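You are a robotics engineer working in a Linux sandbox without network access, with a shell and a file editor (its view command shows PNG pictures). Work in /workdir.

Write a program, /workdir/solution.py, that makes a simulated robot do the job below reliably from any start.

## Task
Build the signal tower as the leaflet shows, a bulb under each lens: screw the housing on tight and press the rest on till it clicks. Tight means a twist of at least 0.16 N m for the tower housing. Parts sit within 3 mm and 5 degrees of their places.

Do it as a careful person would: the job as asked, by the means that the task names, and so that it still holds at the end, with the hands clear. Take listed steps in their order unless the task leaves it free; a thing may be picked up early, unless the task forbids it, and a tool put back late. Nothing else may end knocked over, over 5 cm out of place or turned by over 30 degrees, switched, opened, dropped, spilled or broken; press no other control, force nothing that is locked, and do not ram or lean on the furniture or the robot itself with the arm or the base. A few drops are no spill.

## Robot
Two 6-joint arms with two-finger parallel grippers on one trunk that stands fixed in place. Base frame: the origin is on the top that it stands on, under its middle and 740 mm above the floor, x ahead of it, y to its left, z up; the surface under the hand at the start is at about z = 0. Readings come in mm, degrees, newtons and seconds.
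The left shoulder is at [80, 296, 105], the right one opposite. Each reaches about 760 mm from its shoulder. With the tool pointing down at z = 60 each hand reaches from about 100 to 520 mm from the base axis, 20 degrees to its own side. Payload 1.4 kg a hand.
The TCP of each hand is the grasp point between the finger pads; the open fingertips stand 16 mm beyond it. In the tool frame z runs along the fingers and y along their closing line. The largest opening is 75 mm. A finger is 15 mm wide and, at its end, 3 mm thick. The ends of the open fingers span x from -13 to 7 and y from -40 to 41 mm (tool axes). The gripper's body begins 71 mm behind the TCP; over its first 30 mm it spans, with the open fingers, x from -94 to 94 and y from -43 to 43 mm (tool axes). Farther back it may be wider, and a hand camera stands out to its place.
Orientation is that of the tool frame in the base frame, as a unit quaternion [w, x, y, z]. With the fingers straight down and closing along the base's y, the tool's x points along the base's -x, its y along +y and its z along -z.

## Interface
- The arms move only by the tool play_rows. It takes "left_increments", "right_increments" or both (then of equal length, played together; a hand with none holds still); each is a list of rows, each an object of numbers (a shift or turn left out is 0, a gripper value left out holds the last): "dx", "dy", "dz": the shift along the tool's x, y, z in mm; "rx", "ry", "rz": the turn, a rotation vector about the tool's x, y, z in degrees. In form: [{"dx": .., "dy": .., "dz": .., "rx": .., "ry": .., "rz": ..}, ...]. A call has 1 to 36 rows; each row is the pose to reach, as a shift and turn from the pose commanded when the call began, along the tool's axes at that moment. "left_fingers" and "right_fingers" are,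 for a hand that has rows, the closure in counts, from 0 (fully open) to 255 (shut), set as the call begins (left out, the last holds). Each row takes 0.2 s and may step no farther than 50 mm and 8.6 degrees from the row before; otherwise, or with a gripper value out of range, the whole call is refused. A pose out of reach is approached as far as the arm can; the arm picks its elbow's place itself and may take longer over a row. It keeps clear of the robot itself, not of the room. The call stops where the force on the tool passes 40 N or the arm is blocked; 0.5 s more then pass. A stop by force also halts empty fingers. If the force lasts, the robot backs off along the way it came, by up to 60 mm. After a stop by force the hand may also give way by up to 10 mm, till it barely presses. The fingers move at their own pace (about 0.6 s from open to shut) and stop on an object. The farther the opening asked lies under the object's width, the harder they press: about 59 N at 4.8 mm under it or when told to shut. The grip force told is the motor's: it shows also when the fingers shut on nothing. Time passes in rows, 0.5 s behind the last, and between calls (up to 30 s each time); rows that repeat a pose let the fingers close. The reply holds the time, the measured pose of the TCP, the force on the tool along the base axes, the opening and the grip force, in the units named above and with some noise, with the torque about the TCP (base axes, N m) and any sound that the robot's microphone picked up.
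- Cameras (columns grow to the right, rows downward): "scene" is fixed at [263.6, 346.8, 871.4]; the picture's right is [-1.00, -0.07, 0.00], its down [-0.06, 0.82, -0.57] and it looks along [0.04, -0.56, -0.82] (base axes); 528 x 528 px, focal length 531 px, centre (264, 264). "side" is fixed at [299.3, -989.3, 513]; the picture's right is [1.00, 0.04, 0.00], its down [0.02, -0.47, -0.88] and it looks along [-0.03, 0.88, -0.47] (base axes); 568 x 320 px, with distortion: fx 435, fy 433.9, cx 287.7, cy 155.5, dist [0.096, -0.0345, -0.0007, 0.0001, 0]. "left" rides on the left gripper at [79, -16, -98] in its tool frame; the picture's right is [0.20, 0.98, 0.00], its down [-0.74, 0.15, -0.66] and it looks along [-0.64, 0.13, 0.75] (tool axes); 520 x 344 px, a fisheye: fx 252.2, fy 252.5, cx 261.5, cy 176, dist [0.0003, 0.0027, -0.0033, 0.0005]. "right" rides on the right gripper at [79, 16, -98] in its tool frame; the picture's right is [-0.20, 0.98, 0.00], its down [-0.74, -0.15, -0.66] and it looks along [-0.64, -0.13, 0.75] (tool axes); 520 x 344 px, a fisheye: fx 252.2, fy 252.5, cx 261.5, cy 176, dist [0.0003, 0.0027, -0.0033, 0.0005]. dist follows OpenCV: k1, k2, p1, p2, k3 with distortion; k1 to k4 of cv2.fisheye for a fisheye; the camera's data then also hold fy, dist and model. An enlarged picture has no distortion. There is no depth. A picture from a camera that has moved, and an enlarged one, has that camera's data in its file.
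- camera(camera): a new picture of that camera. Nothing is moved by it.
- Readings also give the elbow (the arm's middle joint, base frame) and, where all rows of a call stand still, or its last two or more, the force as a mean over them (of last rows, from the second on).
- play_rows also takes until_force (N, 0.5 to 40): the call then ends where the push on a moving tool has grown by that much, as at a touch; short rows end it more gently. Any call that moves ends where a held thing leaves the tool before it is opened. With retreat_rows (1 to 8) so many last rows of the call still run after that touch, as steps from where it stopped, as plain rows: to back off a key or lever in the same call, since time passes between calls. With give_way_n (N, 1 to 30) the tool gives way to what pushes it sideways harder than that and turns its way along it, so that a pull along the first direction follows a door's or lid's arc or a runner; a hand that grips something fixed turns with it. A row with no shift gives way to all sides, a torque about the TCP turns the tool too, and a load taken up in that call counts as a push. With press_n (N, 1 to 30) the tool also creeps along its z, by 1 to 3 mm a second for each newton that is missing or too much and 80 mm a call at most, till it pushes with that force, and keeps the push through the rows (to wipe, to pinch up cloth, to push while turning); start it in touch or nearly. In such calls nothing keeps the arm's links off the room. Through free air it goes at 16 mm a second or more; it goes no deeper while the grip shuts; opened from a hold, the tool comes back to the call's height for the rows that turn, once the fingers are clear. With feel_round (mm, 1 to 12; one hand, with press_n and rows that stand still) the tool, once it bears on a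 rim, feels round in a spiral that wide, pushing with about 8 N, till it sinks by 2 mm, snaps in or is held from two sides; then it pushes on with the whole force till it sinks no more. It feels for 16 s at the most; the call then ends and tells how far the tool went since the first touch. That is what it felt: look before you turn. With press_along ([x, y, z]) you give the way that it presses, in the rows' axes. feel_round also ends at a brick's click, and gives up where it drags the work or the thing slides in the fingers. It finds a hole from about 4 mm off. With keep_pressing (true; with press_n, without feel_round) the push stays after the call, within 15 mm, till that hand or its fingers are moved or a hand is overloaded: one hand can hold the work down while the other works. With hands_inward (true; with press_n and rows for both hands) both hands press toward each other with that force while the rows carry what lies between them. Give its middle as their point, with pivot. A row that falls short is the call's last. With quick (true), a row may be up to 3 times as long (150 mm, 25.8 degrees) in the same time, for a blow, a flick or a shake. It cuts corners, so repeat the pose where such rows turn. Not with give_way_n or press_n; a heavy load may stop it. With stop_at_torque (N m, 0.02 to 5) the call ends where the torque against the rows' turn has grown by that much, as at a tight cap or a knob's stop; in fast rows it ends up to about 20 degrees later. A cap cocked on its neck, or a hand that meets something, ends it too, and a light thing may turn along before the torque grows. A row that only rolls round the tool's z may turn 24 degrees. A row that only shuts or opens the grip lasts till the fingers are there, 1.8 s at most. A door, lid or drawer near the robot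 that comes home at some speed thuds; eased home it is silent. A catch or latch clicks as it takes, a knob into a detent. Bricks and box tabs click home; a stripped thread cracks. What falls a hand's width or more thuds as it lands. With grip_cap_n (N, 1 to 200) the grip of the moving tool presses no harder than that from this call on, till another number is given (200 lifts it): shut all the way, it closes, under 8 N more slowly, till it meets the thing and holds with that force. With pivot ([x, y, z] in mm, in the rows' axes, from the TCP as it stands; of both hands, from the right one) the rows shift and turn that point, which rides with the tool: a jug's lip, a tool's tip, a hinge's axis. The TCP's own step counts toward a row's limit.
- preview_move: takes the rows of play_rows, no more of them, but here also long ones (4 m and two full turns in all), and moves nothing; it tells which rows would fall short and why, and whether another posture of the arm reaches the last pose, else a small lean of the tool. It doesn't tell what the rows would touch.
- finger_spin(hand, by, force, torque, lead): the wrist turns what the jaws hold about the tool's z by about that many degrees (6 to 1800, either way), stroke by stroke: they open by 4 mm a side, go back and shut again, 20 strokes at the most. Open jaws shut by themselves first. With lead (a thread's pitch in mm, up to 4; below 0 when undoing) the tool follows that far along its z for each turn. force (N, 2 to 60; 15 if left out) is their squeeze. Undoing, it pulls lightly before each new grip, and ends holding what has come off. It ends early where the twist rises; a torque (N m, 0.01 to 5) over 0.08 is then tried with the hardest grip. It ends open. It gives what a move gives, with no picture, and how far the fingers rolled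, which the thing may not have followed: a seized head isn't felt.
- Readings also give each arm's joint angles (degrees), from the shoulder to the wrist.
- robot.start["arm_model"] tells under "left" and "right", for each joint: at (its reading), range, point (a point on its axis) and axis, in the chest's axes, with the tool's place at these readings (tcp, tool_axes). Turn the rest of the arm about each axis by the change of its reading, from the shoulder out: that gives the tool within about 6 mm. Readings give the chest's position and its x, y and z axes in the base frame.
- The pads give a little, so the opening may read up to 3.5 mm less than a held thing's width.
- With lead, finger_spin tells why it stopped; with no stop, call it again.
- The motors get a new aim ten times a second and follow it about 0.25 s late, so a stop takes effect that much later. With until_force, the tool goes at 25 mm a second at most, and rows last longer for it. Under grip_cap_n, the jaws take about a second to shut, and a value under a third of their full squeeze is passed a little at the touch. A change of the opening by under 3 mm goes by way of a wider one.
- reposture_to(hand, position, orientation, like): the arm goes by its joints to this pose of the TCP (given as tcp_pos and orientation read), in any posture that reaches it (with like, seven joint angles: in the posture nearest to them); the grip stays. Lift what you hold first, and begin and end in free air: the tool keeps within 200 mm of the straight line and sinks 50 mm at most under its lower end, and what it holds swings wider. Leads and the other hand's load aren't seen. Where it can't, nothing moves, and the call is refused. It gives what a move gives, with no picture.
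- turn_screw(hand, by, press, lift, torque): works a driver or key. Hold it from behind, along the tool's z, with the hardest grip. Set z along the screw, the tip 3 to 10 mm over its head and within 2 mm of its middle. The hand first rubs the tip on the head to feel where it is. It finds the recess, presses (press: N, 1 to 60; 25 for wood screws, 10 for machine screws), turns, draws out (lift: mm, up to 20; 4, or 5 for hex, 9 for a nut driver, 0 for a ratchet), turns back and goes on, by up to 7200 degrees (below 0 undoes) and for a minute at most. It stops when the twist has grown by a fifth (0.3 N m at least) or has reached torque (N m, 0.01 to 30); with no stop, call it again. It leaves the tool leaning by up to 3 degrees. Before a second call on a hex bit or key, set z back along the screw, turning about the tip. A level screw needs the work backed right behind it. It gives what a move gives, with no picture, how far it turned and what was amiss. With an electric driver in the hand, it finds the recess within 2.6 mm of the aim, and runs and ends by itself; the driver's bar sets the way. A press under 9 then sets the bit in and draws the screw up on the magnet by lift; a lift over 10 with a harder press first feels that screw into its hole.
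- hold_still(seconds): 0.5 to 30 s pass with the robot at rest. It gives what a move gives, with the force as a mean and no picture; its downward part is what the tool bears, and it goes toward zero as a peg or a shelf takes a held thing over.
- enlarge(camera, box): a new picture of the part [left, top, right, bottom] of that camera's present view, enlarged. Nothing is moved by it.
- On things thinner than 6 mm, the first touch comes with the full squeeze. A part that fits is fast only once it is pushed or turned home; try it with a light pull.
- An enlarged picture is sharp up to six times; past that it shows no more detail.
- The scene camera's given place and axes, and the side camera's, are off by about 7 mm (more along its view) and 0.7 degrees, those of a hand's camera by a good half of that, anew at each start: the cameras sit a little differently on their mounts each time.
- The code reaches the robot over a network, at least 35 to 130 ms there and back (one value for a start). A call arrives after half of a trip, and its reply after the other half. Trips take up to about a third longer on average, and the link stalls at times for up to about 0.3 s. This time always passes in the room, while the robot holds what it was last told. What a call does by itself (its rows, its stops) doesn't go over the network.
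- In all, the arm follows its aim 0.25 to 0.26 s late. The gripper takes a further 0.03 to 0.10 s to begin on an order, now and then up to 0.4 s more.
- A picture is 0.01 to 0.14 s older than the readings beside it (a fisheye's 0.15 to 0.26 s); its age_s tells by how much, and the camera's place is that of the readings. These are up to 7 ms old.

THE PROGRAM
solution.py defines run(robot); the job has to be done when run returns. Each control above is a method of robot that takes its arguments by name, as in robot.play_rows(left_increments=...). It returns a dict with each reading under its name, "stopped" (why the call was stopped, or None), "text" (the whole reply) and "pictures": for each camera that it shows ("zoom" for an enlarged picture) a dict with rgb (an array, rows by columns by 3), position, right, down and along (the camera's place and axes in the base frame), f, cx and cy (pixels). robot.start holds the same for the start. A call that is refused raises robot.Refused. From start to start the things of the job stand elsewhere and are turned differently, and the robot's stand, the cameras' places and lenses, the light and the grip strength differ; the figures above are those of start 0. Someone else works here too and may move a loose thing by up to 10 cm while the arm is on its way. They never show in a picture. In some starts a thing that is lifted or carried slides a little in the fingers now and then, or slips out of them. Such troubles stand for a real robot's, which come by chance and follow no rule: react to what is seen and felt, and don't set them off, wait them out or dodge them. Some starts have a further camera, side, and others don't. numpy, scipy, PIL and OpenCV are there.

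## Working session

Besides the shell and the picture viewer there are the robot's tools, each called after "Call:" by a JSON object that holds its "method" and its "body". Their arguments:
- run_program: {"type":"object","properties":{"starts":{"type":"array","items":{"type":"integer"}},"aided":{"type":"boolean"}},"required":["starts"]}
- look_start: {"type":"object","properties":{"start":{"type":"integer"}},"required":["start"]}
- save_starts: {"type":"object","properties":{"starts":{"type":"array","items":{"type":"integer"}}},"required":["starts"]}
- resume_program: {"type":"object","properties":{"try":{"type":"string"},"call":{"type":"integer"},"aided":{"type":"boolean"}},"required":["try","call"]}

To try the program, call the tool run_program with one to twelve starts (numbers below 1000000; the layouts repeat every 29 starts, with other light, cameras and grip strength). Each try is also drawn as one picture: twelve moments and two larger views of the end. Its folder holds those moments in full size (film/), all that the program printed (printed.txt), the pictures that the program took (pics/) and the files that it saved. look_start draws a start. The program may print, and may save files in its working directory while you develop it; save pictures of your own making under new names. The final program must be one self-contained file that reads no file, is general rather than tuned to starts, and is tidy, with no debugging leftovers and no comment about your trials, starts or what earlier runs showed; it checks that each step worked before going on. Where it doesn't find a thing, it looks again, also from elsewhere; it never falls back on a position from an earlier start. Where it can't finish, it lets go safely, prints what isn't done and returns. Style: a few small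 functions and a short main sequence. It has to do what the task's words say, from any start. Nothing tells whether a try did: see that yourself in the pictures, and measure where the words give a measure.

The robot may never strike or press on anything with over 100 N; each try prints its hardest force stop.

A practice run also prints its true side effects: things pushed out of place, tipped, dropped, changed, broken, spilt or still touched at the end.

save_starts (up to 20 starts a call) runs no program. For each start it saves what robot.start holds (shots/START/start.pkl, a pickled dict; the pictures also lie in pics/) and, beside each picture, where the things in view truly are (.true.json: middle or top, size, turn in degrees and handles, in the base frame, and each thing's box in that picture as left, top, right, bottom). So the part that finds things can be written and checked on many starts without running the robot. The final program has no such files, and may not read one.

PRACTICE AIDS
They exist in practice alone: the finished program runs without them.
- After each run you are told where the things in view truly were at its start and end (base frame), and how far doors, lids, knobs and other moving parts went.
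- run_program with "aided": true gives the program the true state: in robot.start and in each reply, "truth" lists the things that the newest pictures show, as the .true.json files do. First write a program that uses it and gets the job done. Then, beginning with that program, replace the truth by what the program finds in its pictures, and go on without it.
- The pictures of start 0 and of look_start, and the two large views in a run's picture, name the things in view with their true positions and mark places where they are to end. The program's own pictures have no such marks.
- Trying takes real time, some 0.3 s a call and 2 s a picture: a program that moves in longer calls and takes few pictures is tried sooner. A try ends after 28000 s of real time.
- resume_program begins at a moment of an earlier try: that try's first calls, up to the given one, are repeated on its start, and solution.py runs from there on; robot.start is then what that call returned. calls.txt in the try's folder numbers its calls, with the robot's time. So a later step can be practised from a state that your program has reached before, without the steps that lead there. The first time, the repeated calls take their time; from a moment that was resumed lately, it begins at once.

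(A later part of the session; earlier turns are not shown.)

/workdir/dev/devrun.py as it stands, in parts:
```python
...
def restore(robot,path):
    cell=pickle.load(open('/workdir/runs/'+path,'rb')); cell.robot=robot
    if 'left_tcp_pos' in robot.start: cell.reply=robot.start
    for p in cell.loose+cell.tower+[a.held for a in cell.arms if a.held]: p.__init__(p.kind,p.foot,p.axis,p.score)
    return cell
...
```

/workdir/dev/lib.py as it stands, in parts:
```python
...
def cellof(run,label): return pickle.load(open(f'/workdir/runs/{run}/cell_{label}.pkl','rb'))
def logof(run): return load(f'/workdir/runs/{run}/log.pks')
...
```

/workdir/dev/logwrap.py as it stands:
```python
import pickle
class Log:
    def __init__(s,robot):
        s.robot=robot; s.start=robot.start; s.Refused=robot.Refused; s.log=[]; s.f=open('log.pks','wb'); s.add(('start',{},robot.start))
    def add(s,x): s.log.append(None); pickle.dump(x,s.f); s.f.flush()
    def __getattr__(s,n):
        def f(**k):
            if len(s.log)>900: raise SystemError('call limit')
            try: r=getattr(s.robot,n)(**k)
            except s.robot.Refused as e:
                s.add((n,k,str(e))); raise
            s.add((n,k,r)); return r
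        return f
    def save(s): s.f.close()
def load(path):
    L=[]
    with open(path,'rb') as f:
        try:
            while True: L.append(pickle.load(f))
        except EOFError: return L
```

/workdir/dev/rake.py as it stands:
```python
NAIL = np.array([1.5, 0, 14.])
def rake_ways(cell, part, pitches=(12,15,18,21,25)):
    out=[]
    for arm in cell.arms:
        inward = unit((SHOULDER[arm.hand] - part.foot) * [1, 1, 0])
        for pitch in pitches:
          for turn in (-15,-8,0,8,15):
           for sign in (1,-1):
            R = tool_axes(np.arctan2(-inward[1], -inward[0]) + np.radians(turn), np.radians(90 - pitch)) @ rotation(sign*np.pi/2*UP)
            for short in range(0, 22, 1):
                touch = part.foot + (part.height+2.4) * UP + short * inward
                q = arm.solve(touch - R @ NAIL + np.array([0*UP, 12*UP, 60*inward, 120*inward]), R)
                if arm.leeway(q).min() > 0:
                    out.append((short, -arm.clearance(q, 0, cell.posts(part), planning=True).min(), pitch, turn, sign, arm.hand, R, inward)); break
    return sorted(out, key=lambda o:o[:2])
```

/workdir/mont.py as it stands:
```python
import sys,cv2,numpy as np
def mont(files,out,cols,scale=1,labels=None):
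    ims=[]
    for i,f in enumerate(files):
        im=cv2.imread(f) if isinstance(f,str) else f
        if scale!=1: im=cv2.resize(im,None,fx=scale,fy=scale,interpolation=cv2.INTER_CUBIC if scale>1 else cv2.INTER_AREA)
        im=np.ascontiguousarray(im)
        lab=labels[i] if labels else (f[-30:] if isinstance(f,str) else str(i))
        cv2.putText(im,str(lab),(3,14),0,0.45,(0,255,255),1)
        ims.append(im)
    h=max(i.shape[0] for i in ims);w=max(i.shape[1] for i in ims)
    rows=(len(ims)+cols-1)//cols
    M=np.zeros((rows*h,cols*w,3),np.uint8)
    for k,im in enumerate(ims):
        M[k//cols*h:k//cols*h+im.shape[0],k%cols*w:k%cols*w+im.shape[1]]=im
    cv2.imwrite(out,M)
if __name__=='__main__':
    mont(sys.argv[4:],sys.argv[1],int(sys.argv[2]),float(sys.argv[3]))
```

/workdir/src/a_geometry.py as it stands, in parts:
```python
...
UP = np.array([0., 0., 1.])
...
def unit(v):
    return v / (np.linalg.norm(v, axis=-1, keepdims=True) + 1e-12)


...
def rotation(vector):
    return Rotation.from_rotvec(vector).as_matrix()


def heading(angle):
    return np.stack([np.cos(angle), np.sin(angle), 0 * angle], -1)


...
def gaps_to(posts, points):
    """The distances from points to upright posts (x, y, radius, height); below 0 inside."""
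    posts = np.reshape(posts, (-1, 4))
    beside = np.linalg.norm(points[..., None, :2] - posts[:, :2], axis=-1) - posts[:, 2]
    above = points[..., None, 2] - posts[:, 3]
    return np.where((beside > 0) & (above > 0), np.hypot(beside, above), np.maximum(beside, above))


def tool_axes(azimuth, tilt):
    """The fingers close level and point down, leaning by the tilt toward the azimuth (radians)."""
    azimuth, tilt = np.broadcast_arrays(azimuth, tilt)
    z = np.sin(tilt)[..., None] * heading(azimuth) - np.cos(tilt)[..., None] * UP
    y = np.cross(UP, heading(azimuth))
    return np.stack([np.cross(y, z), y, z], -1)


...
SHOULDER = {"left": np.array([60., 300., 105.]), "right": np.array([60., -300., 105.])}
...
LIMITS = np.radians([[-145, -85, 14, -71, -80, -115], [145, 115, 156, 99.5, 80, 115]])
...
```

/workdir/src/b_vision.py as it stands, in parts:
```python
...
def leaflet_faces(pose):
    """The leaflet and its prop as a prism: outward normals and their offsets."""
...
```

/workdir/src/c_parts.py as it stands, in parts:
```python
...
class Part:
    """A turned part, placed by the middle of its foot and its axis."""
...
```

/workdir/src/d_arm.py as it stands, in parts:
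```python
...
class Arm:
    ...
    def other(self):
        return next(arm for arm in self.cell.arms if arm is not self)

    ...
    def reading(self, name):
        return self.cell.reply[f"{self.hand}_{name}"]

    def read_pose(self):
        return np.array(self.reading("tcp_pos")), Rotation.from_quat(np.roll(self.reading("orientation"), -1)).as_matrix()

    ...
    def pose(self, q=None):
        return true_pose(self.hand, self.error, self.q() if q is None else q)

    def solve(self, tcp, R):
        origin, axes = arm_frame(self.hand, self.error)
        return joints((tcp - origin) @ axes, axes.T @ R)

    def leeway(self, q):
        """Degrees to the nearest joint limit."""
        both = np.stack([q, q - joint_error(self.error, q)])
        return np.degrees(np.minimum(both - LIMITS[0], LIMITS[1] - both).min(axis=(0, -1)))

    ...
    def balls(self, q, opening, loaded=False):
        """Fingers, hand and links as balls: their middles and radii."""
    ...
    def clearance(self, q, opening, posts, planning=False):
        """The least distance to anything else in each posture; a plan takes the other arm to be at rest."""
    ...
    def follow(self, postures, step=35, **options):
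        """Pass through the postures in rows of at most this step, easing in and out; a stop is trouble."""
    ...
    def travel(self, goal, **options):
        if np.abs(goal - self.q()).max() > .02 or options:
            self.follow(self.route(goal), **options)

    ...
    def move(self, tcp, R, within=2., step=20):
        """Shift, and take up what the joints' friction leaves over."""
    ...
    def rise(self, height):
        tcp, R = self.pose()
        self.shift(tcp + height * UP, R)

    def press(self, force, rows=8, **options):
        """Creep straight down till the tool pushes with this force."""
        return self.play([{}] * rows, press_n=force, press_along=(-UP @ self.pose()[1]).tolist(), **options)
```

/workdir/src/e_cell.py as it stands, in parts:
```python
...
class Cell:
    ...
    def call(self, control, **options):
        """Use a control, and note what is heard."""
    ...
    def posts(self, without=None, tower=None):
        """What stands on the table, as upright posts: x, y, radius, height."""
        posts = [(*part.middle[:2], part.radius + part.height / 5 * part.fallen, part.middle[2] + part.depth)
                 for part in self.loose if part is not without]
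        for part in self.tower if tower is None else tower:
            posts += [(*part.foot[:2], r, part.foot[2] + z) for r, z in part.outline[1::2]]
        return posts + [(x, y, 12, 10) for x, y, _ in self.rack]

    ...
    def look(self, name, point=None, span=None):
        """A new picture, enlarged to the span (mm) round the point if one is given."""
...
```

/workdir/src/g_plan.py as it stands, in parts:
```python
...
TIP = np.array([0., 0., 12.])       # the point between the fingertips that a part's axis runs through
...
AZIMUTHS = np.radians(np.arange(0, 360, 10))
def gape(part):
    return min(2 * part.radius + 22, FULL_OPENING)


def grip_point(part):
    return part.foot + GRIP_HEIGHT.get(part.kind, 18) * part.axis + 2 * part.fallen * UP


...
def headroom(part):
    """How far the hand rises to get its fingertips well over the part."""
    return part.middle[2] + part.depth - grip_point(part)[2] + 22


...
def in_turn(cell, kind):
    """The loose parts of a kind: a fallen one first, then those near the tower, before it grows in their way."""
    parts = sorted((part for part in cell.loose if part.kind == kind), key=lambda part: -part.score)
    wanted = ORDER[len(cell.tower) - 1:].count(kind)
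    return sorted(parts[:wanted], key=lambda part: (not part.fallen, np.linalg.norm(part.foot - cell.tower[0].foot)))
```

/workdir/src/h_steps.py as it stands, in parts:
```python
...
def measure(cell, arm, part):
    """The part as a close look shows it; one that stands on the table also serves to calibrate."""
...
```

```bash
cd /workdir/dev; cat > t68.py <<'E'
from lib import *
exec(open('rake.py').read())
LIMITS[0,2]=np.radians(8)
for run,lab,kind in (('030_start63','02','blue'),('030_start67','05','cap')):
    cell=cellof(run,lab); p=in_turn(cell,kind)[0]; print(p.foot)
    for w in [w for w in rake_ways(cell,p)][:400]:
        if w[5]!=('right' if kind=='blue' else 'left') or abs(w[3])!=15: continue
        arm=[a for a in cell.arms if a.hand==w[5]][0]; R,inward=w[6:]
        touch = p.foot + (p.height+2.4) * UP + w[0] * inward
        q=arm.solve(touch - R @ NAIL,R); m,r=arm.balls(q,0)
        g=gaps_to(cell.posts(p),m).min(-1)-r; t=m[:,2]-r+np.where(r<10,15,0); n,o=leaflet_faces(cell.leaflet); l=(m@n.T-o).max(-1)-8-r
        print(w[0],round(-w[1],1),w[2:5],np.degrees(q).round(),'posts',g.argmin(),g.min().round(),'table',t.argmin(),t.min().round(),'leaf',l.argmin(),l.min().round())
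E
python3 t68.py
```

```text
[782.37  26.62   0.  ]
0 -7.1 (12, -15, 1) [ 25.  86.  11.   6. -15.  94.] posts 25 28.0 table 18 15.0 leaf 16 45.0
0 -8.1 (12, 15, -1) [ 25.  86.  11.   6.  14. -93.] posts 25 27.0 table 17 15.0 leaf 7 68.0
3 -3.8 (15, -15, 1) [ 25.  85.  10.  11. -15.  95.] posts 23 37.0 table 18 20.0 leaf 16 48.0
3 -4.6 (15, 15, -1) [ 25.  85.  11.  10.  14. -93.] posts 23 36.0 table 19 20.0 leaf 7 71.0
7 0.1 (18, -15, 1) [ 25.  84.  10.  15. -15.  95.] posts 23 43.0 table 18 25.0 leaf 16 52.0
7 -0.4 (18, 15, -1) [ 25.  84.  11.  15.  14. -94.] posts 23 43.0 table 17 25.0 leaf 7 74.0
12 4.4 (21, 15, -1) [ 25.  82.  11.  19.  14. -95.] posts 23 50.0 table 17 30.0 leaf 7 77.0
13 4.5 (21, -15, 1) [ 25.  81.  13.  19. -14.  96.] posts 23 50.0 table 18 30.0 leaf 16 57.0
21 11.0 (25, 15, -1) [ 25.  79.  13.  24.  13. -96.] posts 23 59.0 table 17 37.0 leaf 7 83.0
21 11.0 (25, -15, 1) [ 25.  79.  12.  25. -14.  97.] posts 23 59.0 table 18 37.0 leaf 16 62.0
[770.84 -17.67   0.  ]
0 -12.5 (15, -15, 1) [-24.  89.   8.   9. -15.  93.] posts 18 -11.0 table 18 -3.0 leaf 15 39.0
0 -17.4 (12, -15, 1) [-24.  88.  14.   2. -15.  93.] posts 18 -11.0 table 18 -8.0 leaf 15 37.0
0 -17.8 (12, 15, -1) [-24.  88.  14.   2.  14. -94.] posts 19 -9.0 table 17 -8.0 leaf 16 11.0
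1 -12.8 (15, 15, -1) [-24.  88.  11.   8.  14. -95.] posts 19 -9.0 table 17 -3.0 leaf 16 14.0
4 -7.8 (18, 15, -1) [-24.  87.   9.  13.  14. -95.] posts 19 -6.0 table 17 2.0 leaf 16 17.0
4 -8.6 (18, -15, 1) [-24.  87.  10.  13. -15.  94.] posts 18 -9.0 table 18 2.0 leaf 15 41.0
9 -4.8 (21, -15, 1) [-24.  85.  11.  17. -14.  95.] posts 18 -5.0 table 18 7.0 leaf 15 44.0
9 -9.9 (21, 15, -1) [-24.  85.  11.  17.  13. -96.] posts 6 -10.0 table 17 7.0 leaf 16 21.0
16 1.7 (25, -15, 1) [-24.  84.  10.  23. -14.  96.] posts 18 2.0 table 18 14.0 leaf 15 49.0
17 -9.0 (25, 15, -1) [-24.  83.  12.  22.  13. -97.] posts 6 -9.0 table 17 14.0 leaf 16 27.0
```

```bash
cd /workdir/dev; cat > rake.py <<'E'
NAIL = np.array([1.5, 0, 14.])
def rake_path(cell, part):
    ways=[]
    for arm in cell.arms:
        inward = unit((SHOULDER[arm.hand] - part.foot) * [1, 1, 0])
        for pitch in (12,15,18,21,25,30,35):
          for turn in (-15,0,15):
           for sign in (1,-1):
            R = tool_axes(np.arctan2(-inward[1], -inward[0]) + np.radians(turn), np.radians(90 - np.linspace(pitch,45,9))) @ rotation(sign*np.pi/2*UP)
            for short in range(0, 15, 1):
                touch = part.foot + (part.height+2.4) * UP + (short+np.linspace(0,130,9)[:,None]) * inward
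                q = arm.solve(touch - R @ NAIL + np.array([0,10])[:,None,None]*UP, R)
                if arm.leeway(q).min() > 0:
                    gap=arm.clearance(q, 0, cell.posts(part), planning=True).min()
                    if gap>1: ways.append((short-min(gap,8)/2-pitch/5, short,gap, pitch, turn, sign, arm, R, touch-part.foot))
                    break
    return sorted(ways, key=lambda o:o[0])
def rake(cell, part, force=1):
    *info,arm,R,touch=rake_path(cell,part)[0]; print('rake',info,arm.hand)
    arm.other.travel(arm.other.rest)
    arm.travel(arm.solve(part.foot+touch[1]+25*UP-R[0]@NAIL,R[0]),opening=0)
    seen=measure(cell,arm,part); print('seen',seen.foot,seen.axis)
    arm.move(seen.foot+touch[0]+8*UP-R[0]@NAIL,R[0],2,10)
    def tell(n):
        tcp,A=arm.pose(); print(n,'nail',tcp+A@NAIL,'q',np.degrees(arm.q()).round(),'F',arm.reading('force'),[ (t['centre'],t.get('tilt')) for t in cell.call('camera',camera='scene')['truth'] if np.linalg.norm(np.array(t['centre'])-part.middle)<140 and t['name']in('lens','tower cap')])
        cell.look(arm.hand,part.middle,80)
    tell('above')
    arm.press(force); tell('pressed')
    tcp,A=arm.pose()
    path=arm.solve(tcp+A@NAIL+touch-touch[0]-R@NAIL,R)
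    arm.follow(np.vstack([arm.q(),path[1:]]),8,press_n=force,press_along=(-UP@A).tolist()); tell('drawn')
    arm.rise(30); tell('risen')
E
cat > t68.py <<'E'
from lib import *
exec(open('rake.py').read())
LIMITS[0,2]=np.radians(8)
for run,lab,kind in (('030_start63','02','blue'),('030_start67','05','cap')):
    cell=cellof(run,lab); p=in_turn(cell,kind)[0]; print(p.foot)
    if kind=='cap': cell.loose=[p]
    for w in rake_path(cell,p)[:4]: print(w[:6],w[6].hand)
E
python3 t68.py; cat > ../solution.py <<'E'
import sys; sys.path.insert(0,'/workdir/dev')
import devrun as D
from devrun import *
exec(open('/workdir/dev/rake.py').read(),D.__dict__)
LIMITS[0,2]=np.radians(8)
def run(robot):
    robot=D.ROBOT[0]=Log(robot)
    cell=restore(robot,'030_start63/cell_02.pkl')
    D.rake(cell,in_turn(cell,'blue')[0])
E
```

```text
[782.37  26.62   0.  ]
(-6.4, 0, np.float64(15.380746922176527), 12, -15, 1) right
(-6.4, 0, np.float64(15.380746922176911), 12, 15, -1) right
(-4.0, 3, np.float64(20.410473713834833), 15, -15, 1) right
(-4.0, 3, np.float64(20.410473713835295), 15, 15, -1) right
[770.84 -17.67   0.  ]
(np.float64(-0.7132335726588352), 4, np.float64(2.2264671453176703), 18, -15, 1) left
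(np.float64(-0.713233572658686), 4, np.float64(2.226467145317372), 18, 15, -1) left
(np.float64(1.1925106363569666), 9, np.float64(7.214978727286066), 21, -15, 1) left
(np.float64(1.1925106363570661), 9, np.float64(7.214978727285867), 21, 15, -1) left
```

Call:
{"method": "resume_program", "body": {"try": "030_start63", "call": 96, "aided": true}}

```text
start 63: the program crashed; ended at 288 s after 5 calls; force stops 1, the hardest at 50 N; side effects: none; picture: runs/034_start63/film.png
truly, at the start (base frame, mm): tower housing middle [464.0, -195.0, 21.0], turned -118.0 degrees; led bulb middle [198.0, 69.0, 13.0], turned -46.0 degrees; lens middle [783.0, 27.0, 21.0], turned -14.0 degrees; led bulb middle [396.0, 75.0, 13.0], turned -172.0 degrees; lens middle [175.0, 135.0, 21.0], turned 72.0 degrees; led bulb middle [570.0, -75.0, 13.0], turned 69.0 degrees; lens middle [389.0, -94.0, 21.0], turned -172.0 degrees; led bulb middle [445.0, -127.0, 13.0], turned 144.0 degrees; lens middle [295.0, 17.0, 21.0], turned 94.0 degrees; buzzer middle [512.0, 30.0, 16.0], turned 56.0 degrees; tower cap middle [34.0, -113.0, 10.0], turned -178.0 degrees; leaflet middle [549.0, 233.0, 133.0], turned -6.0 degrees
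truly, at the end (base frame, mm): tower housing middle [450.0, -50.0, 29.0], turned -123.0 degrees; led bulb middle [198.0, 69.0, 13.0], turned -46.0 degrees; lens middle [783.0, 27.0, 21.0], turned -14.0 degrees; led bulb middle [396.0, 75.0, 13.0], turned -172.0 degrees; lens middle [175.0, 135.0, 21.0], turned 72.0 degrees; led bulb middle [570.0, -75.0, 13.0], turned 69.0 degrees; lens middle [389.0, -94.0, 21.0], turned -172.0 degrees; led bulb middle [450.0, -50.0, 56.0], turned 164.0 degrees; lens middle [295.0, 17.0, 21.0], turned 94.0 degrees; buzzer middle [512.0, 30.0, 16.0], turned 56.0 degrees; tower cap middle [34.0, -113.0, 10.0], turned -178.0 degrees; leaflet middle [551.0, 233.0, 133.0], turned -6.0 degrees
rake [-6.4, 0, np.float64(15.380746922176527), 12, -15, 1] right
  sight blue [ 2.05 -2.59 -1.26] 0.87 blue
seen [783.84  24.89  -0.41] [0. 0. 1.]
Traceback (most recent call last):
  File "solution.py", line 9, in run
    D.rake(cell,in_turn(cell,'blue')[0])
    ~~~~~~^^^^^^^^^^^^^^^^^^^^^^^^^^^^^^
  File "<string>", line 23, in rake
  File "/workdir/src/d_arm.py", line 178, in move
    raise Trouble(f"the {self.hand} hand does not get to its place")
devrun.Trouble: the right hand does not get to its place
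```

```bash
cd /workdir/dev; cat > t69.py <<'E'
from lib import *
import sys
run=sys.argv[1]; cell=cellof(*sys.argv[2:4]); L=logof(run); arm=[a for a in cell.arms if a.hand==sys.argv[4]][0]
NAIL = np.array([1.5, 0, 14.])
for i,(n,k,r) in enumerate(L):
    if n=='play_rows' and not isinstance(r,str):
        rows=k.get(arm.hand+'_increments')
        if rows is None: cell.reply=r; continue
        t0,R0=arm.read_pose() if i>1 else (0,np.eye(3)); cell.reply=r; t,R=arm.pose(); t1,R1=arm.read_pose()
        last=rows[-1]; cmd=t0+R0@np.array([last.get(a,0) for a in('dx','dy','dz')])
        print(i,len(rows),'nail',(t+R@NAIL).round(1),'read-cmd',(t1-cmd).round(1),'q',np.degrees(arm.q()).round(),r[arm.hand+'_joint angles'],r[arm.hand+'_force'],r['stopped'],[l for l in r['text'].split('\n') if l.strip() and not l.startswith(('left_','right_','chest','t:','left joints allow','right joints allow'))])
    elif n=='start' and 'left_tcp_pos' in r: cell.reply=r
E
python3 t69.py 034_start63 030_start63 02 right | cut -c1-330; ls ../runs/034_start63/ ../runs/034_start63/film; cd ..; python3 mont.py v/a.png 2 1 runs/034_start63/fit_*.jpg runs/034_start63/film/$(ls runs/034_start63/film | tail -1)
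```

```text
1 31 nail [765.8  21.   67.9] read-cmd [1010.5  120.1  -55.6] q [ 25.  73.  31.  -1. -15.  94.] [24.9, 72.4, 0.0, 44.6, -15.7, 104.8, 92.2] [-1.1, -0.9, -0.1] None ['stops so far: 1, the hardest at 50 N']
3 14 nail [783.9  23.4  43.2] read-cmd [-0.4 -0.7 -6.9] q [ 25.  87.   9.   8. -15.  94.] [24.5, 86.0, 0.0, 22.2, -6.7, 104.7, 92.4] [2.0, 1.0, -1.0] None ['stops so far: 1, the hardest at 50 N']
4 11 nail [785.9  24.   59.1] read-cmd [ 1.3 -0.3  8.8] q [ 25.  87.   6.  10. -15.  94.] [24.5, 86.0, 0.0, 19.9, -5.7, 104.6, 92.5] [-1.4, -0.9, 0.8] None ['stops so far: 1, the hardest at 50 N']
5 11 nail [783.5  23.5  43.1] read-cmd [-0.8 -0.7 -7. ] q [ 25.  87.  10.   7. -15.  94.] [24.5, 85.4, 0.0, 23.7, -7.7, 104.3, 92.4] [2.9, 2.1, -1.7] None ['stops so far: 1, the hardest at 50 N']
../runs/034_start63/:
calls.txt
film
film.png
fit_002_001.jpg
log.pks
pics
printed.txt
solution.py

../runs/034_start63/film:
00_0s.png
01_43s.png
02_68s.png
03_92s.png
04_103s.png
05_122s.png
06_139s.png
07_172s.png
08_198s.png
09_224s.png
10_264s.png
11_288s.png
```

View /workdir/v/a.png

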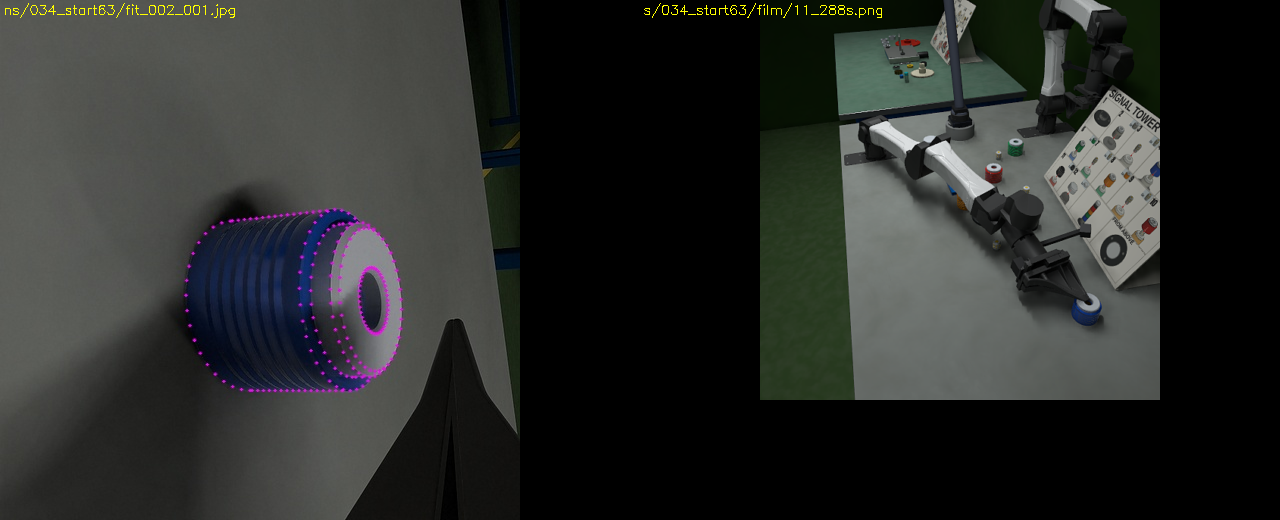

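```bash
cd /workdir/dev; sed -i 's/arm.move(seen.foot+touch\[0\]+8\*UP-R\[0\]@NAIL,R\[0\],2,10)/arm.shift(seen.foot+touch[0]+12*UP-R[0]@NAIL,R[0],10)/' rake.py; grep -n "arm.shift" rake.py
```

```text
23:    arm.shift(seen.foot+touch[0]+12*UP-R[0]@NAIL,R[0],10)
```

Call:
{"method": "resume_program", "body": {"try": "030_start63", "call": 96, "aided": true}}

```text
start 63: the program crashed; ended at 291 s after 9 calls; force stops 0; side effects: none; picture: runs/035_start63/film.png
truly, at the start (base frame, mm): tower housing middle [464.0, -195.0, 21.0], turned -118.0 degrees; led bulb middle [198.0, 69.0, 13.0], turned -46.0 degrees; lens middle [783.0, 27.0, 21.0], turned -14.0 degrees; led bulb middle [396.0, 75.0, 13.0], turned -172.0 degrees; lens middle [175.0, 135.0, 21.0], turned 72.0 degrees; led bulb middle [570.0, -75.0, 13.0], turned 69.0 degrees; lens middle [389.0, -94.0, 21.0], turned -172.0 degrees; led bulb middle [445.0, -127.0, 13.0], turned 144.0 degrees; lens middle [295.0, 17.0, 21.0], turned 94.0 degrees; buzzer middle [512.0, 30.0, 16.0], turned 56.0 degrees; tower cap middle [34.0, -113.0, 10.0], turned -178.0 degrees; leaflet middle [549.0, 233.0, 133.0], turned -6.0 degrees
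truly, at the end (base frame, mm): tower housing middle [450.0, -50.0, 29.0], turned -123.0 degrees; led bulb middle [198.0, 69.0, 13.0], turned -46.0 degrees; lens middle [784.0, 27.0, 21.0], turned -14.0 degrees; led bulb middle [396.0, 75.0, 13.0], turned -172.0 degrees; lens middle [175.0, 135.0, 21.0], turned 72.0 degrees; led bulb middle [570.0, -75.0, 13.0], turned 69.0 degrees; lens middle [389.0, -94.0, 21.0], turned -172.0 degrees; led bulb middle [450.0, -50.0, 56.0], turned 164.0 degrees; lens middle [295.0, 17.0, 21.0], turned 94.0 degrees; buzzer middle [512.0, 30.0, 16.0], turned 56.0 degrees; tower cap middle [34.0, -113.0, 10.0], turned -178.0 degrees; leaflet middle [551.0, 233.0, 133.0], turned -6.0 degrees
rake [-6.4, 0, np.float64(15.380746922176527), 12, -15, 1] right
  sight blue [ 1.74 -1.86 -1.43] 0.87 blue
seen [783.7   25.37  -0.38] [0. 0. 1.]
above nail [784.02  25.35  56.96] q [ 25.  86.   9.   7. -15.  94.] F [-1.9, -0.7, 0.3] [([783.0, 27.0, 21.0], 0)]
pressed nail [784.96  24.94  42.33] q [ 25.  88.   9.   5. -15.  94.] F [0.2, 0.2, 1.4] [([784.0, 27.0, 21.0], 0)]
Traceback (most recent call last):
  File "solution.py", line 9, in run
    D.rake(cell,in_turn(cell,'blue')[0])
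    ~~~~~~^^^^^^^^^^^^^^^^^^^^^^^^^^^^^^
  File "<string>", line 31, in rake
  File "/workdir/src/d_arm.py", line 158, in follow
    raise Trouble(f"the {self.hand} arm fell short")
devrun.Trouble: the right arm fell short
```

```bash
cd /workdir/dev; python3 t69.py 035_start63 030_start63 02 right | cut -c1-420; python3 - <<'E'
from lib import *
L=logof('035_start63'); k=L[-1][1]; print({a:b for a,b in k.items() if 'incr' not in a}); print([{a:round(b,1) for a,b in r.items()} for r in k['right_increments'][:4]]); print(L[-1][2]['text'][:600])
E
```

```text
1 31 nail [766.1  20.3  68.1] read-cmd [1010.8  119.4  -55.3] q [ 25.  73.  31.  -0. -15.  94.] [24.9, 72.3, 0.0, 44.5, -15.5, 104.8, 92.3] [-1.3, -1.0, -0.1] None ['stops so far: 1, the hardest at 50 N']
3 14 nail [784.4  24.9  55.9] read-cmd [ 0.2 -0.   1.8] q [ 25.  86.   9.   7. -15.  94.] [24.6, 85.0, 0.0, 22.7, -7.6, 104.7, 92.3] [-1.9, -0.7, 0.3] None ['stops so far: 1, the hardest at 50 N']
6 8 nail [785.4  24.5  41.3] read-cmd [  0.9  -0.3 -14.8] q [ 25.  88.   8.   5. -15.  94.] [24.6, 87.4, 0.0, 21.9, -9.9, 104.7, 92.5] [0.2, 0.2, 1.4] None ['stops so far: 1, the hardest at 50 N']
9 21 nail [658.9 -30.9   1. ] read-cmd [ -7.4  -1.3 -40.8] q [ 23.  53.  56.  28. -10. 101.] [23.4, 52.2, 0.0, 70.0, 12.8, 99.3, 99.4] [-0.1, 0.7, 1.1] None ['stops so far: 1, the hardest at 50 N']
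{'press_n': 1, 'press_along': [-0.007544753870772968, -0.9833484444176648, 0.1815734384495406]}
[{'dx': -0.3, 'dy': -0.0, 'dz': -1.2, 'rx': 0.7, 'ry': 0.0, 'rz': -0.1}, {'dx': -1.1, 'dy': -0.2, 'dz': -4.1, 'rx': 2.2, 'ry': 0.1, 'rz': -0.2}, {'dx': -2.7, 'dy': -0.7, 'dz': -10.2, 'rx': 4.4, 'ry': 0.2, 'rz': -0.3}, {'dx': -4.6, 'dy': -1.5, 'dz': -17.4, 'rx': 6.5, 'ry': 0.2, 'rz': -0.4}]
t: 290.5
left_tcp_pos: [244.3, 298.0, 151.2]
left_orientation: [-0.035, -0.029, 0.999, -0.003]
left_force: [0.4, -0.3, 0.6]
left_mean force: [-0.1, 0.22, 0.36]
left_ft_torque: [-0.04, 0.0, -0.02]
left_opening: 75.0
left_gripper_force: 0.1
left_joint angles: [-0.4, -5.8, 0.0, 105.0, 84.8, 89.6, 2.8]
left_elbow: [53.1, 300.1, 368.2]
right_tcp_pos: [647.2, -29.4, 18.6]
right_orientation: [0.248, 0.591, 0.707, 0.298]
right_force: [-0.1, 0.7, 1.1]
right_mean force: [1.25, 0.58, 0.38]
right_ft_torque: [-0.02, 0.02, 0.01]
right_opening: 0.0
right_gripper_force: 40.5
right_joint angles: [23.4, 52.2, 0
```

```bash
cd /workdir/dev; python3 - <<'E'
s=open('rake.py').read()
a=s.index("    tcp,A=arm.pose()\n    path=")
s=s[:a]+'''    tcp,A=arm.pose(); nail=tcp+A@NAIL; inward=unit(touch[1]-touch[0])
    for k in range(1,7):
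        tcp,A=arm.pose(); here=tcp+A@NAIL; B=rotation(np.radians(PITCH)*np.cross(inward,UP))@A
        q=arm.solve(here+5*inward-B@NAIL,B)
        arm.follow(np.vstack([arm.q(),q]),2,press_n=force,press_along=(-UP@A).tolist()); tell(f'drawn {k}')
    arm.rise(30); tell('risen')
PITCH=1.5
'''
open('rake.py','w').write(s.replace('force=1','force=3'))
E
```

```text
(no output)
```

Call:
{"method": "resume_program", "body": {"try": "030_start63", "call": 96, "aided": true}}

```text
start 63: the program crashed; ended at 310 s after 27 calls; force stops 0; side effects: tower blue is still touched; picture: runs/036_start63/film.png
truly, at the start (base frame, mm): tower housing middle [464.0, -195.0, 21.0], turned -118.0 degrees; led bulb middle [198.0, 69.0, 13.0], turned -46.0 degrees; lens middle [783.0, 27.0, 21.0], turned -14.0 degrees; led bulb middle [396.0, 75.0, 13.0], turned -172.0 degrees; lens middle [175.0, 135.0, 21.0], turned 72.0 degrees; led bulb middle [570.0, -75.0, 13.0], turned 69.0 degrees; lens middle [389.0, -94.0, 21.0], turned -172.0 degrees; led bulb middle [445.0, -127.0, 13.0], turned 144.0 degrees; lens middle [295.0, 17.0, 21.0], turned 94.0 degrees; buzzer middle [512.0, 30.0, 16.0], turned 56.0 degrees; tower cap middle [34.0, -113.0, 10.0], turned -178.0 degrees; leaflet middle [549.0, 233.0, 133.0], turned -6.0 degrees
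truly, at the end (base frame, mm): tower housing middle [450.0, -50.0, 29.0], turned -123.0 degrees; led bulb middle [198.0, 69.0, 13.0], turned -46.0 degrees; lens middle [772.0, 18.0, 30.0], turned -22.0 degrees; led bulb middle [396.0, 75.0, 13.0], turned -172.0 degrees; lens middle [175.0, 135.0, 21.0], turned 72.0 degrees; led bulb middle [570.0, -75.0, 13.0], turned 69.0 degrees; lens middle [389.0, -94.0, 21.0], turned -172.0 degrees; led bulb middle [450.0, -50.0, 56.0], turned 164.0 degrees; lens middle [295.0, 17.0, 21.0], turned 94.0 degrees; buzzer middle [512.0, 30.0, 16.0], turned 56.0 degrees; tower cap middle [34.0, -113.0, 10.0], turned -178.0 degrees; leaflet middle [551.0, 233.0, 133.0], turned -6.0 degrees
rake [-6.4, 0, np.float64(15.380746922176527), 12, -15, 1] right
  sight blue [ 1.99 -2.64 -1.34] 0.87 blue
seen [783.81  24.88  -0.41] [0. 0. 1.]
above nail [784.15  25.13  56.39] q [ 25.  86.   8.   8. -15.  94.] F [-1.8, -0.8, 0.4] [([783.0, 27.0, 21.0], 0)]
pressed nail [785.56  25.05  41.69] q [ 25.  89.   7.   5. -15.  94.] F [-0.9, 0.0, 2.2] [([784.0, 27.0, 21.0], 0)]
drawn 1 nail [782.95  23.33  41.25] q [ 25.  86.  16.  -2. -15.  94.] F [2.7, 1.9, 3.7] [([784.0, 27.0, 21.0], 1)]
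drawn 2 nail [779.51  21.64  41.09] q [ 25.  83.  21.  -3. -15.  95.] F [2.8, 1.7, 3.1] [([783.0, 26.0, 23.0], 5)]
drawn 3 nail [776.17  20.16  41.27] q [ 25.  81.  24.  -3. -15.  95.] F [-1.7, -0.3, 4.3] [([781.0, 24.0, 24.0], 9)]
drawn 4 nail [772.17  18.24  41.97] q [ 25.  79.  28.  -4. -16.  95.] F [0.2, 0.0, 4.1] [([778.0, 23.0, 26.0], 14)]
drawn 5 nail [768.94  15.77  42.77] q [ 25.  77.  31.  -4. -16.  95.] F [2.1, -0.2, 4.7] [([776.0, 21.0, 27.0], 18)]
drawn 6 nail [765.22  14.03  43.11] q [ 25.  75.  33.  -2. -16.  95.] F [2.1, 0.0, 4.3] [([774.0, 20.0, 29.0], 23)]
Traceback (most recent call last):
  File "solution.py", line 9, in run
    D.rake(cell,in_turn(cell,'blue')[0])
    ~~~~~~^^^^^^^^^^^^^^^^^^^^^^^^^^^^^^
  File "<string>", line 34, in rake
  File "/workdir/src/d_arm.py", line 182, in rise
    self.shift(tcp + height * UP, R)
    ~~~~~~~~~~^^^^^^^^^^^^^^^^^^^^^^
  File "/workdir/src/d_arm.py", line 169, in shift
    self.follow(self.solve(here + share * (tcp - here), rotation(share * turn) @ axes), step, **options)
    ~~~~~~~~~~~^^^^^^^^^^^^^^^^^^^^^^^^^^^^^^^^^^^^^^^^^^^^^^^^^^^^^^^^^^^^^^^^^^^^^^^^^^^^^^^^^^^^^^^^^
  File "/workdir/src/d_arm.py", line 158, in follow
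    raise Trouble(f"the {self.hand} arm fell short")
devrun.Trouble: the right arm fell short
```

```bash
cd /workdir/dev; sed -i 's/np.linspace(0,130,9)/np.linspace(0,LEN,9)/' rake.py; echo "LEN=130" >> rake.py; python3 - <<'E'
from lib import *
exec(open('rake.py').read())
LIMITS[0,2]=np.radians(8); LEN=30
import glob
for run in ('030_start52','030_start53','030_start55','030_start56','030_start60'):
    cell=cellof(run,'00'); p=in_turn(cell,'cap')[0]; w=rake_path(cell,p)
    print(run,p.foot,[x[:6] for x in w[:1]],[l for l in open(f'/workdir/runs/{run}/out.txt') if 'checkpoint 00' in l])
E
```

```text
030_start52 [345.01 408.48   0.  ] [(-11.0, 0, np.float64(24.394695682686134), 35, -15, -1)] ['checkpoint 00 call 16\n']
030_start53 [539.97 271.68   0.  ] [(-11.0, 0, np.float64(15.516231829495563), 35, -15, 1)] ['checkpoint 00 call 16\n']
030_start55 [653.98 437.17   0.  ] [(-11.0, 0, np.float64(24.39469568270158), 35, -15, 1)] ['checkpoint 00 call 16\n']
030_start56 [376.84 432.93   0.  ] [(-11.0, 0, np.float64(24.39469568270077), 35, -15, 1)] ['checkpoint 00 call 24\n']
030_start60 [260.67 446.88   0.  ] [(np.float64(-10.099211400893473), 0, np.float64(6.198422801786947), 35, 15, 1)] ['checkpoint 00 call 16\n']
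```

```bash
cd /workdir; cat > solution.py <<'E'
import sys; sys.path.insert(0,'/workdir/dev')
import devrun as D
from devrun import *
exec(open('/workdir/dev/rake.py').read().replace('(12,15,18,21,25,30,35)','(21,)'),D.__dict__)
LIMITS[0,2]=np.radians(8); D.LEN=40
def run(robot):
    robot=D.ROBOT[0]=Log(robot)
    cell=restore(robot,'030_start55/cell_00.pkl')
    D.rake(cell,in_turn(cell,'cap')[0])
E
```

```text
(no output)
```

Call:
{"method": "resume_program", "body": {"try": "030_start55", "call": 16, "aided": true}}

```text
start 55: the program crashed; ended at 96 s after 27 calls; force stops 0; side effects: none; picture: runs/037_start55/film.png
truly, at the start (base frame, mm): tower housing middle [267.0, 340.0, 21.0], turned 130.0 degrees; led bulb middle [435.0, 246.0, 13.0], turned 89.0 degrees; lens middle [257.0, -30.0, 21.0], turned 94.0 degrees; led bulb middle [618.0, 500.0, 13.0], turned 5.0 degrees; lens middle [246.0, 251.0, 21.0], turned -13.0 degrees; led bulb middle [272.0, 79.0, 13.0], turned 159.0 degrees; lens middle [220.0, 159.0, 21.0], turned -58.0 degrees; led bulb middle [545.0, 525.0, 13.0], turned 176.0 degrees; lens middle [458.0, 509.0, 21.0], turned -52.0 degrees; buzzer middle [184.0, 69.0, 16.0], turned 124.0 degrees; tower cap middle [650.0, 437.0, 10.0], turned 15.0 degrees; leaflet middle [597.0, 90.0, 133.0], turned -123.0 degrees
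truly, at the end (base frame, mm): tower housing middle [267.0, 340.0, 21.0], turned 130.0 degrees; led bulb middle [435.0, 246.0, 13.0], turned 89.0 degrees; lens middle [257.0, -30.0, 21.0], turned 94.0 degrees; led bulb middle [618.0, 500.0, 13.0], turned 5.0 degrees; lens middle [246.0, 251.0, 21.0], turned -13.0 degrees; led bulb middle [272.0, 79.0, 13.0], turned 159.0 degrees; lens middle [220.0, 159.0, 21.0], turned -58.0 degrees; led bulb middle [545.0, 525.0, 13.0], turned 176.0 degrees; lens middle [458.0, 509.0, 21.0], turned -52.0 degrees; buzzer middle [184.0, 69.0, 16.0], turned 124.0 degrees; tower cap middle [651.0, 437.0, 10.0], turned 15.0 degrees; leaflet middle [597.0, 90.0, 133.0], turned -123.0 degrees
rake [np.float64(-7.807489363643595), 0, np.float64(7.214978727287189), 21, 0, 1] left
  sight cap [-0.12 -0.18  5.06] 0.8 None
seen [652.6  436.96   0.16] [0. 0. 1.]
above nail [652.67 436.3   31.47] q [  6.  39.  97. -24.   6.  87.] F [-2.2, -0.3, 0.9] [([650.0, 437.0, 10.0], 0)]
pressed nail [657.33 436.17  21.  ] q [  6.  42.  97. -29.   7.  87.] F [-1.9, -0.4, 1.4] [([651.0, 437.0, 10.0], 0)]
drawn 1 nail [656.69 435.92  19.45] q [  6.  43.  97. -31.   6.  88.] F [-1.0, 0.6, 3.1] [([651.0, 437.0, 10.0], 0)]
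drawn 2 nail [654.54 435.04  19.8 ] q [  6.  42.  98. -30.   7.  88.] F [0.6, -0.1, 3.8] [([651.0, 437.0, 10.0], 0)]
drawn 3 nail [651.04 434.23  19.37] q [  6.  41.  98. -29.   7.  88.] F [0.3, 1.7, 4.0] [([651.0, 437.0, 10.0], 0)]
drawn 4 nail [647.84 433.07  19.31] q [  6.  41.  99. -28.   7.  88.] F [-0.3, 0.5, 4.6] [([651.0, 437.0, 10.0], 0)]
drawn 5 nail [643.65 432.17  19.04] q [  6.  40. 100. -26.   7.  88.] F [0.4, 0.8, 4.4] [([651.0, 437.0, 10.0], 0)]
drawn 6 nail [640.29 431.17  19.11] q [  6.  39. 100. -25.   6.  88.] F [2.3, 0.9, 4.2] [([651.0, 437.0, 10.0], 0)]
Traceback (most recent call last):
  File "solution.py", line 9, in run
    D.rake(cell,in_turn(cell,'cap')[0])
    ~~~~~~^^^^^^^^^^^^^^^^^^^^^^^^^^^^^
  File "<string>", line 34, in rake
  File "/workdir/src/d_arm.py", line 182, in rise
    self.shift(tcp + height * UP, R)
    ~~~~~~~~~~^^^^^^^^^^^^^^^^^^^^^^
  File "/workdir/src/d_arm.py", line 169, in shift
    self.follow(self.solve(here + share * (tcp - here), rotation(share * turn) @ axes), step, **options)
    ~~~~~~~~~~~^^^^^^^^^^^^^^^^^^^^^^^^^^^^^^^^^^^^^^^^^^^^^^^^^^^^^^^^^^^^^^^^^^^^^^^^^^^^^^^^^^^^^^^^^
  File "/workdir/src/d_arm.py", line 158, in follow
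    raise Trouble(f"the {self.hand} arm fell short")
devrun.Trouble: the left arm fell short
```

```bash
cd /workdir/dev; python3 t69.py 037_start55 030_start55 00 left | tail -2 | cut -c1-420; cat > t70.py <<'E'
from lib import *
cell=cellof('030_start67','05'); arm=cell.arms[0]; cell.loose=[]; cell.tower=cell.tower[:1]
for kind in ('bulb','cap','blue'):
  for bank in (0,15,25,35):
    best=(0,0)
    for tilt in range(44,70,2):
        for r in range(660,760,2):
            p=Part(kind,SHOULDER['left']*[1,1,0]+r*heading(np.radians(-11.)))
            R = tool_axes(AZIMUTHS, np.radians(tilt))@rotation(-np.radians(bank)*UP)
            q = arm.solve(grip_point(p) - R @ TIP + np.linspace(0, headroom(p), 3)[:, None, None] * UP, R)
            free=arm.leeway(q).min(0)>0
            if not free.any(): break
            if arm.clearance(q[:, free], gape(p), [], planning=True).min(0).max()>2.5: best=max(best,(r,tilt))
    print(kind,bank,best)
E
python3 t70.py
```

```text
24 7 nail [641.  431.1  23.9] read-cmd [1.4 0.1 0.1] q [  6.  38. 100. -25.   7.  88.] [-5.5, 38.5, 0.0, 113.9, -41.9, 100.2, -84.3] [2.3, 0.9, 4.2] None []
27 6 nail [631.3 430.   25.6] read-cmd [ -8.1  -1.1 -26.7] q [  6.  35.  99. -14.   6.  87.] [-5.5, 34.8, 0.0, 112.7, -31.1, 100.0, -83.6] [0.0, 0.4, -0.7] None []
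bulb 0 (678, 52)
bulb 15 (686, 54)
bulb 25 (698, 56)
bulb 35 (716, 60)
cap 0 (662, 48)
cap 15 (672, 50)
cap 25 (684, 52)
cap 35 (0, 0)
blue 0 (674, 52)
blue 15 (682, 54)
blue 25 (694, 56)
blue 35 (712, 60)
```

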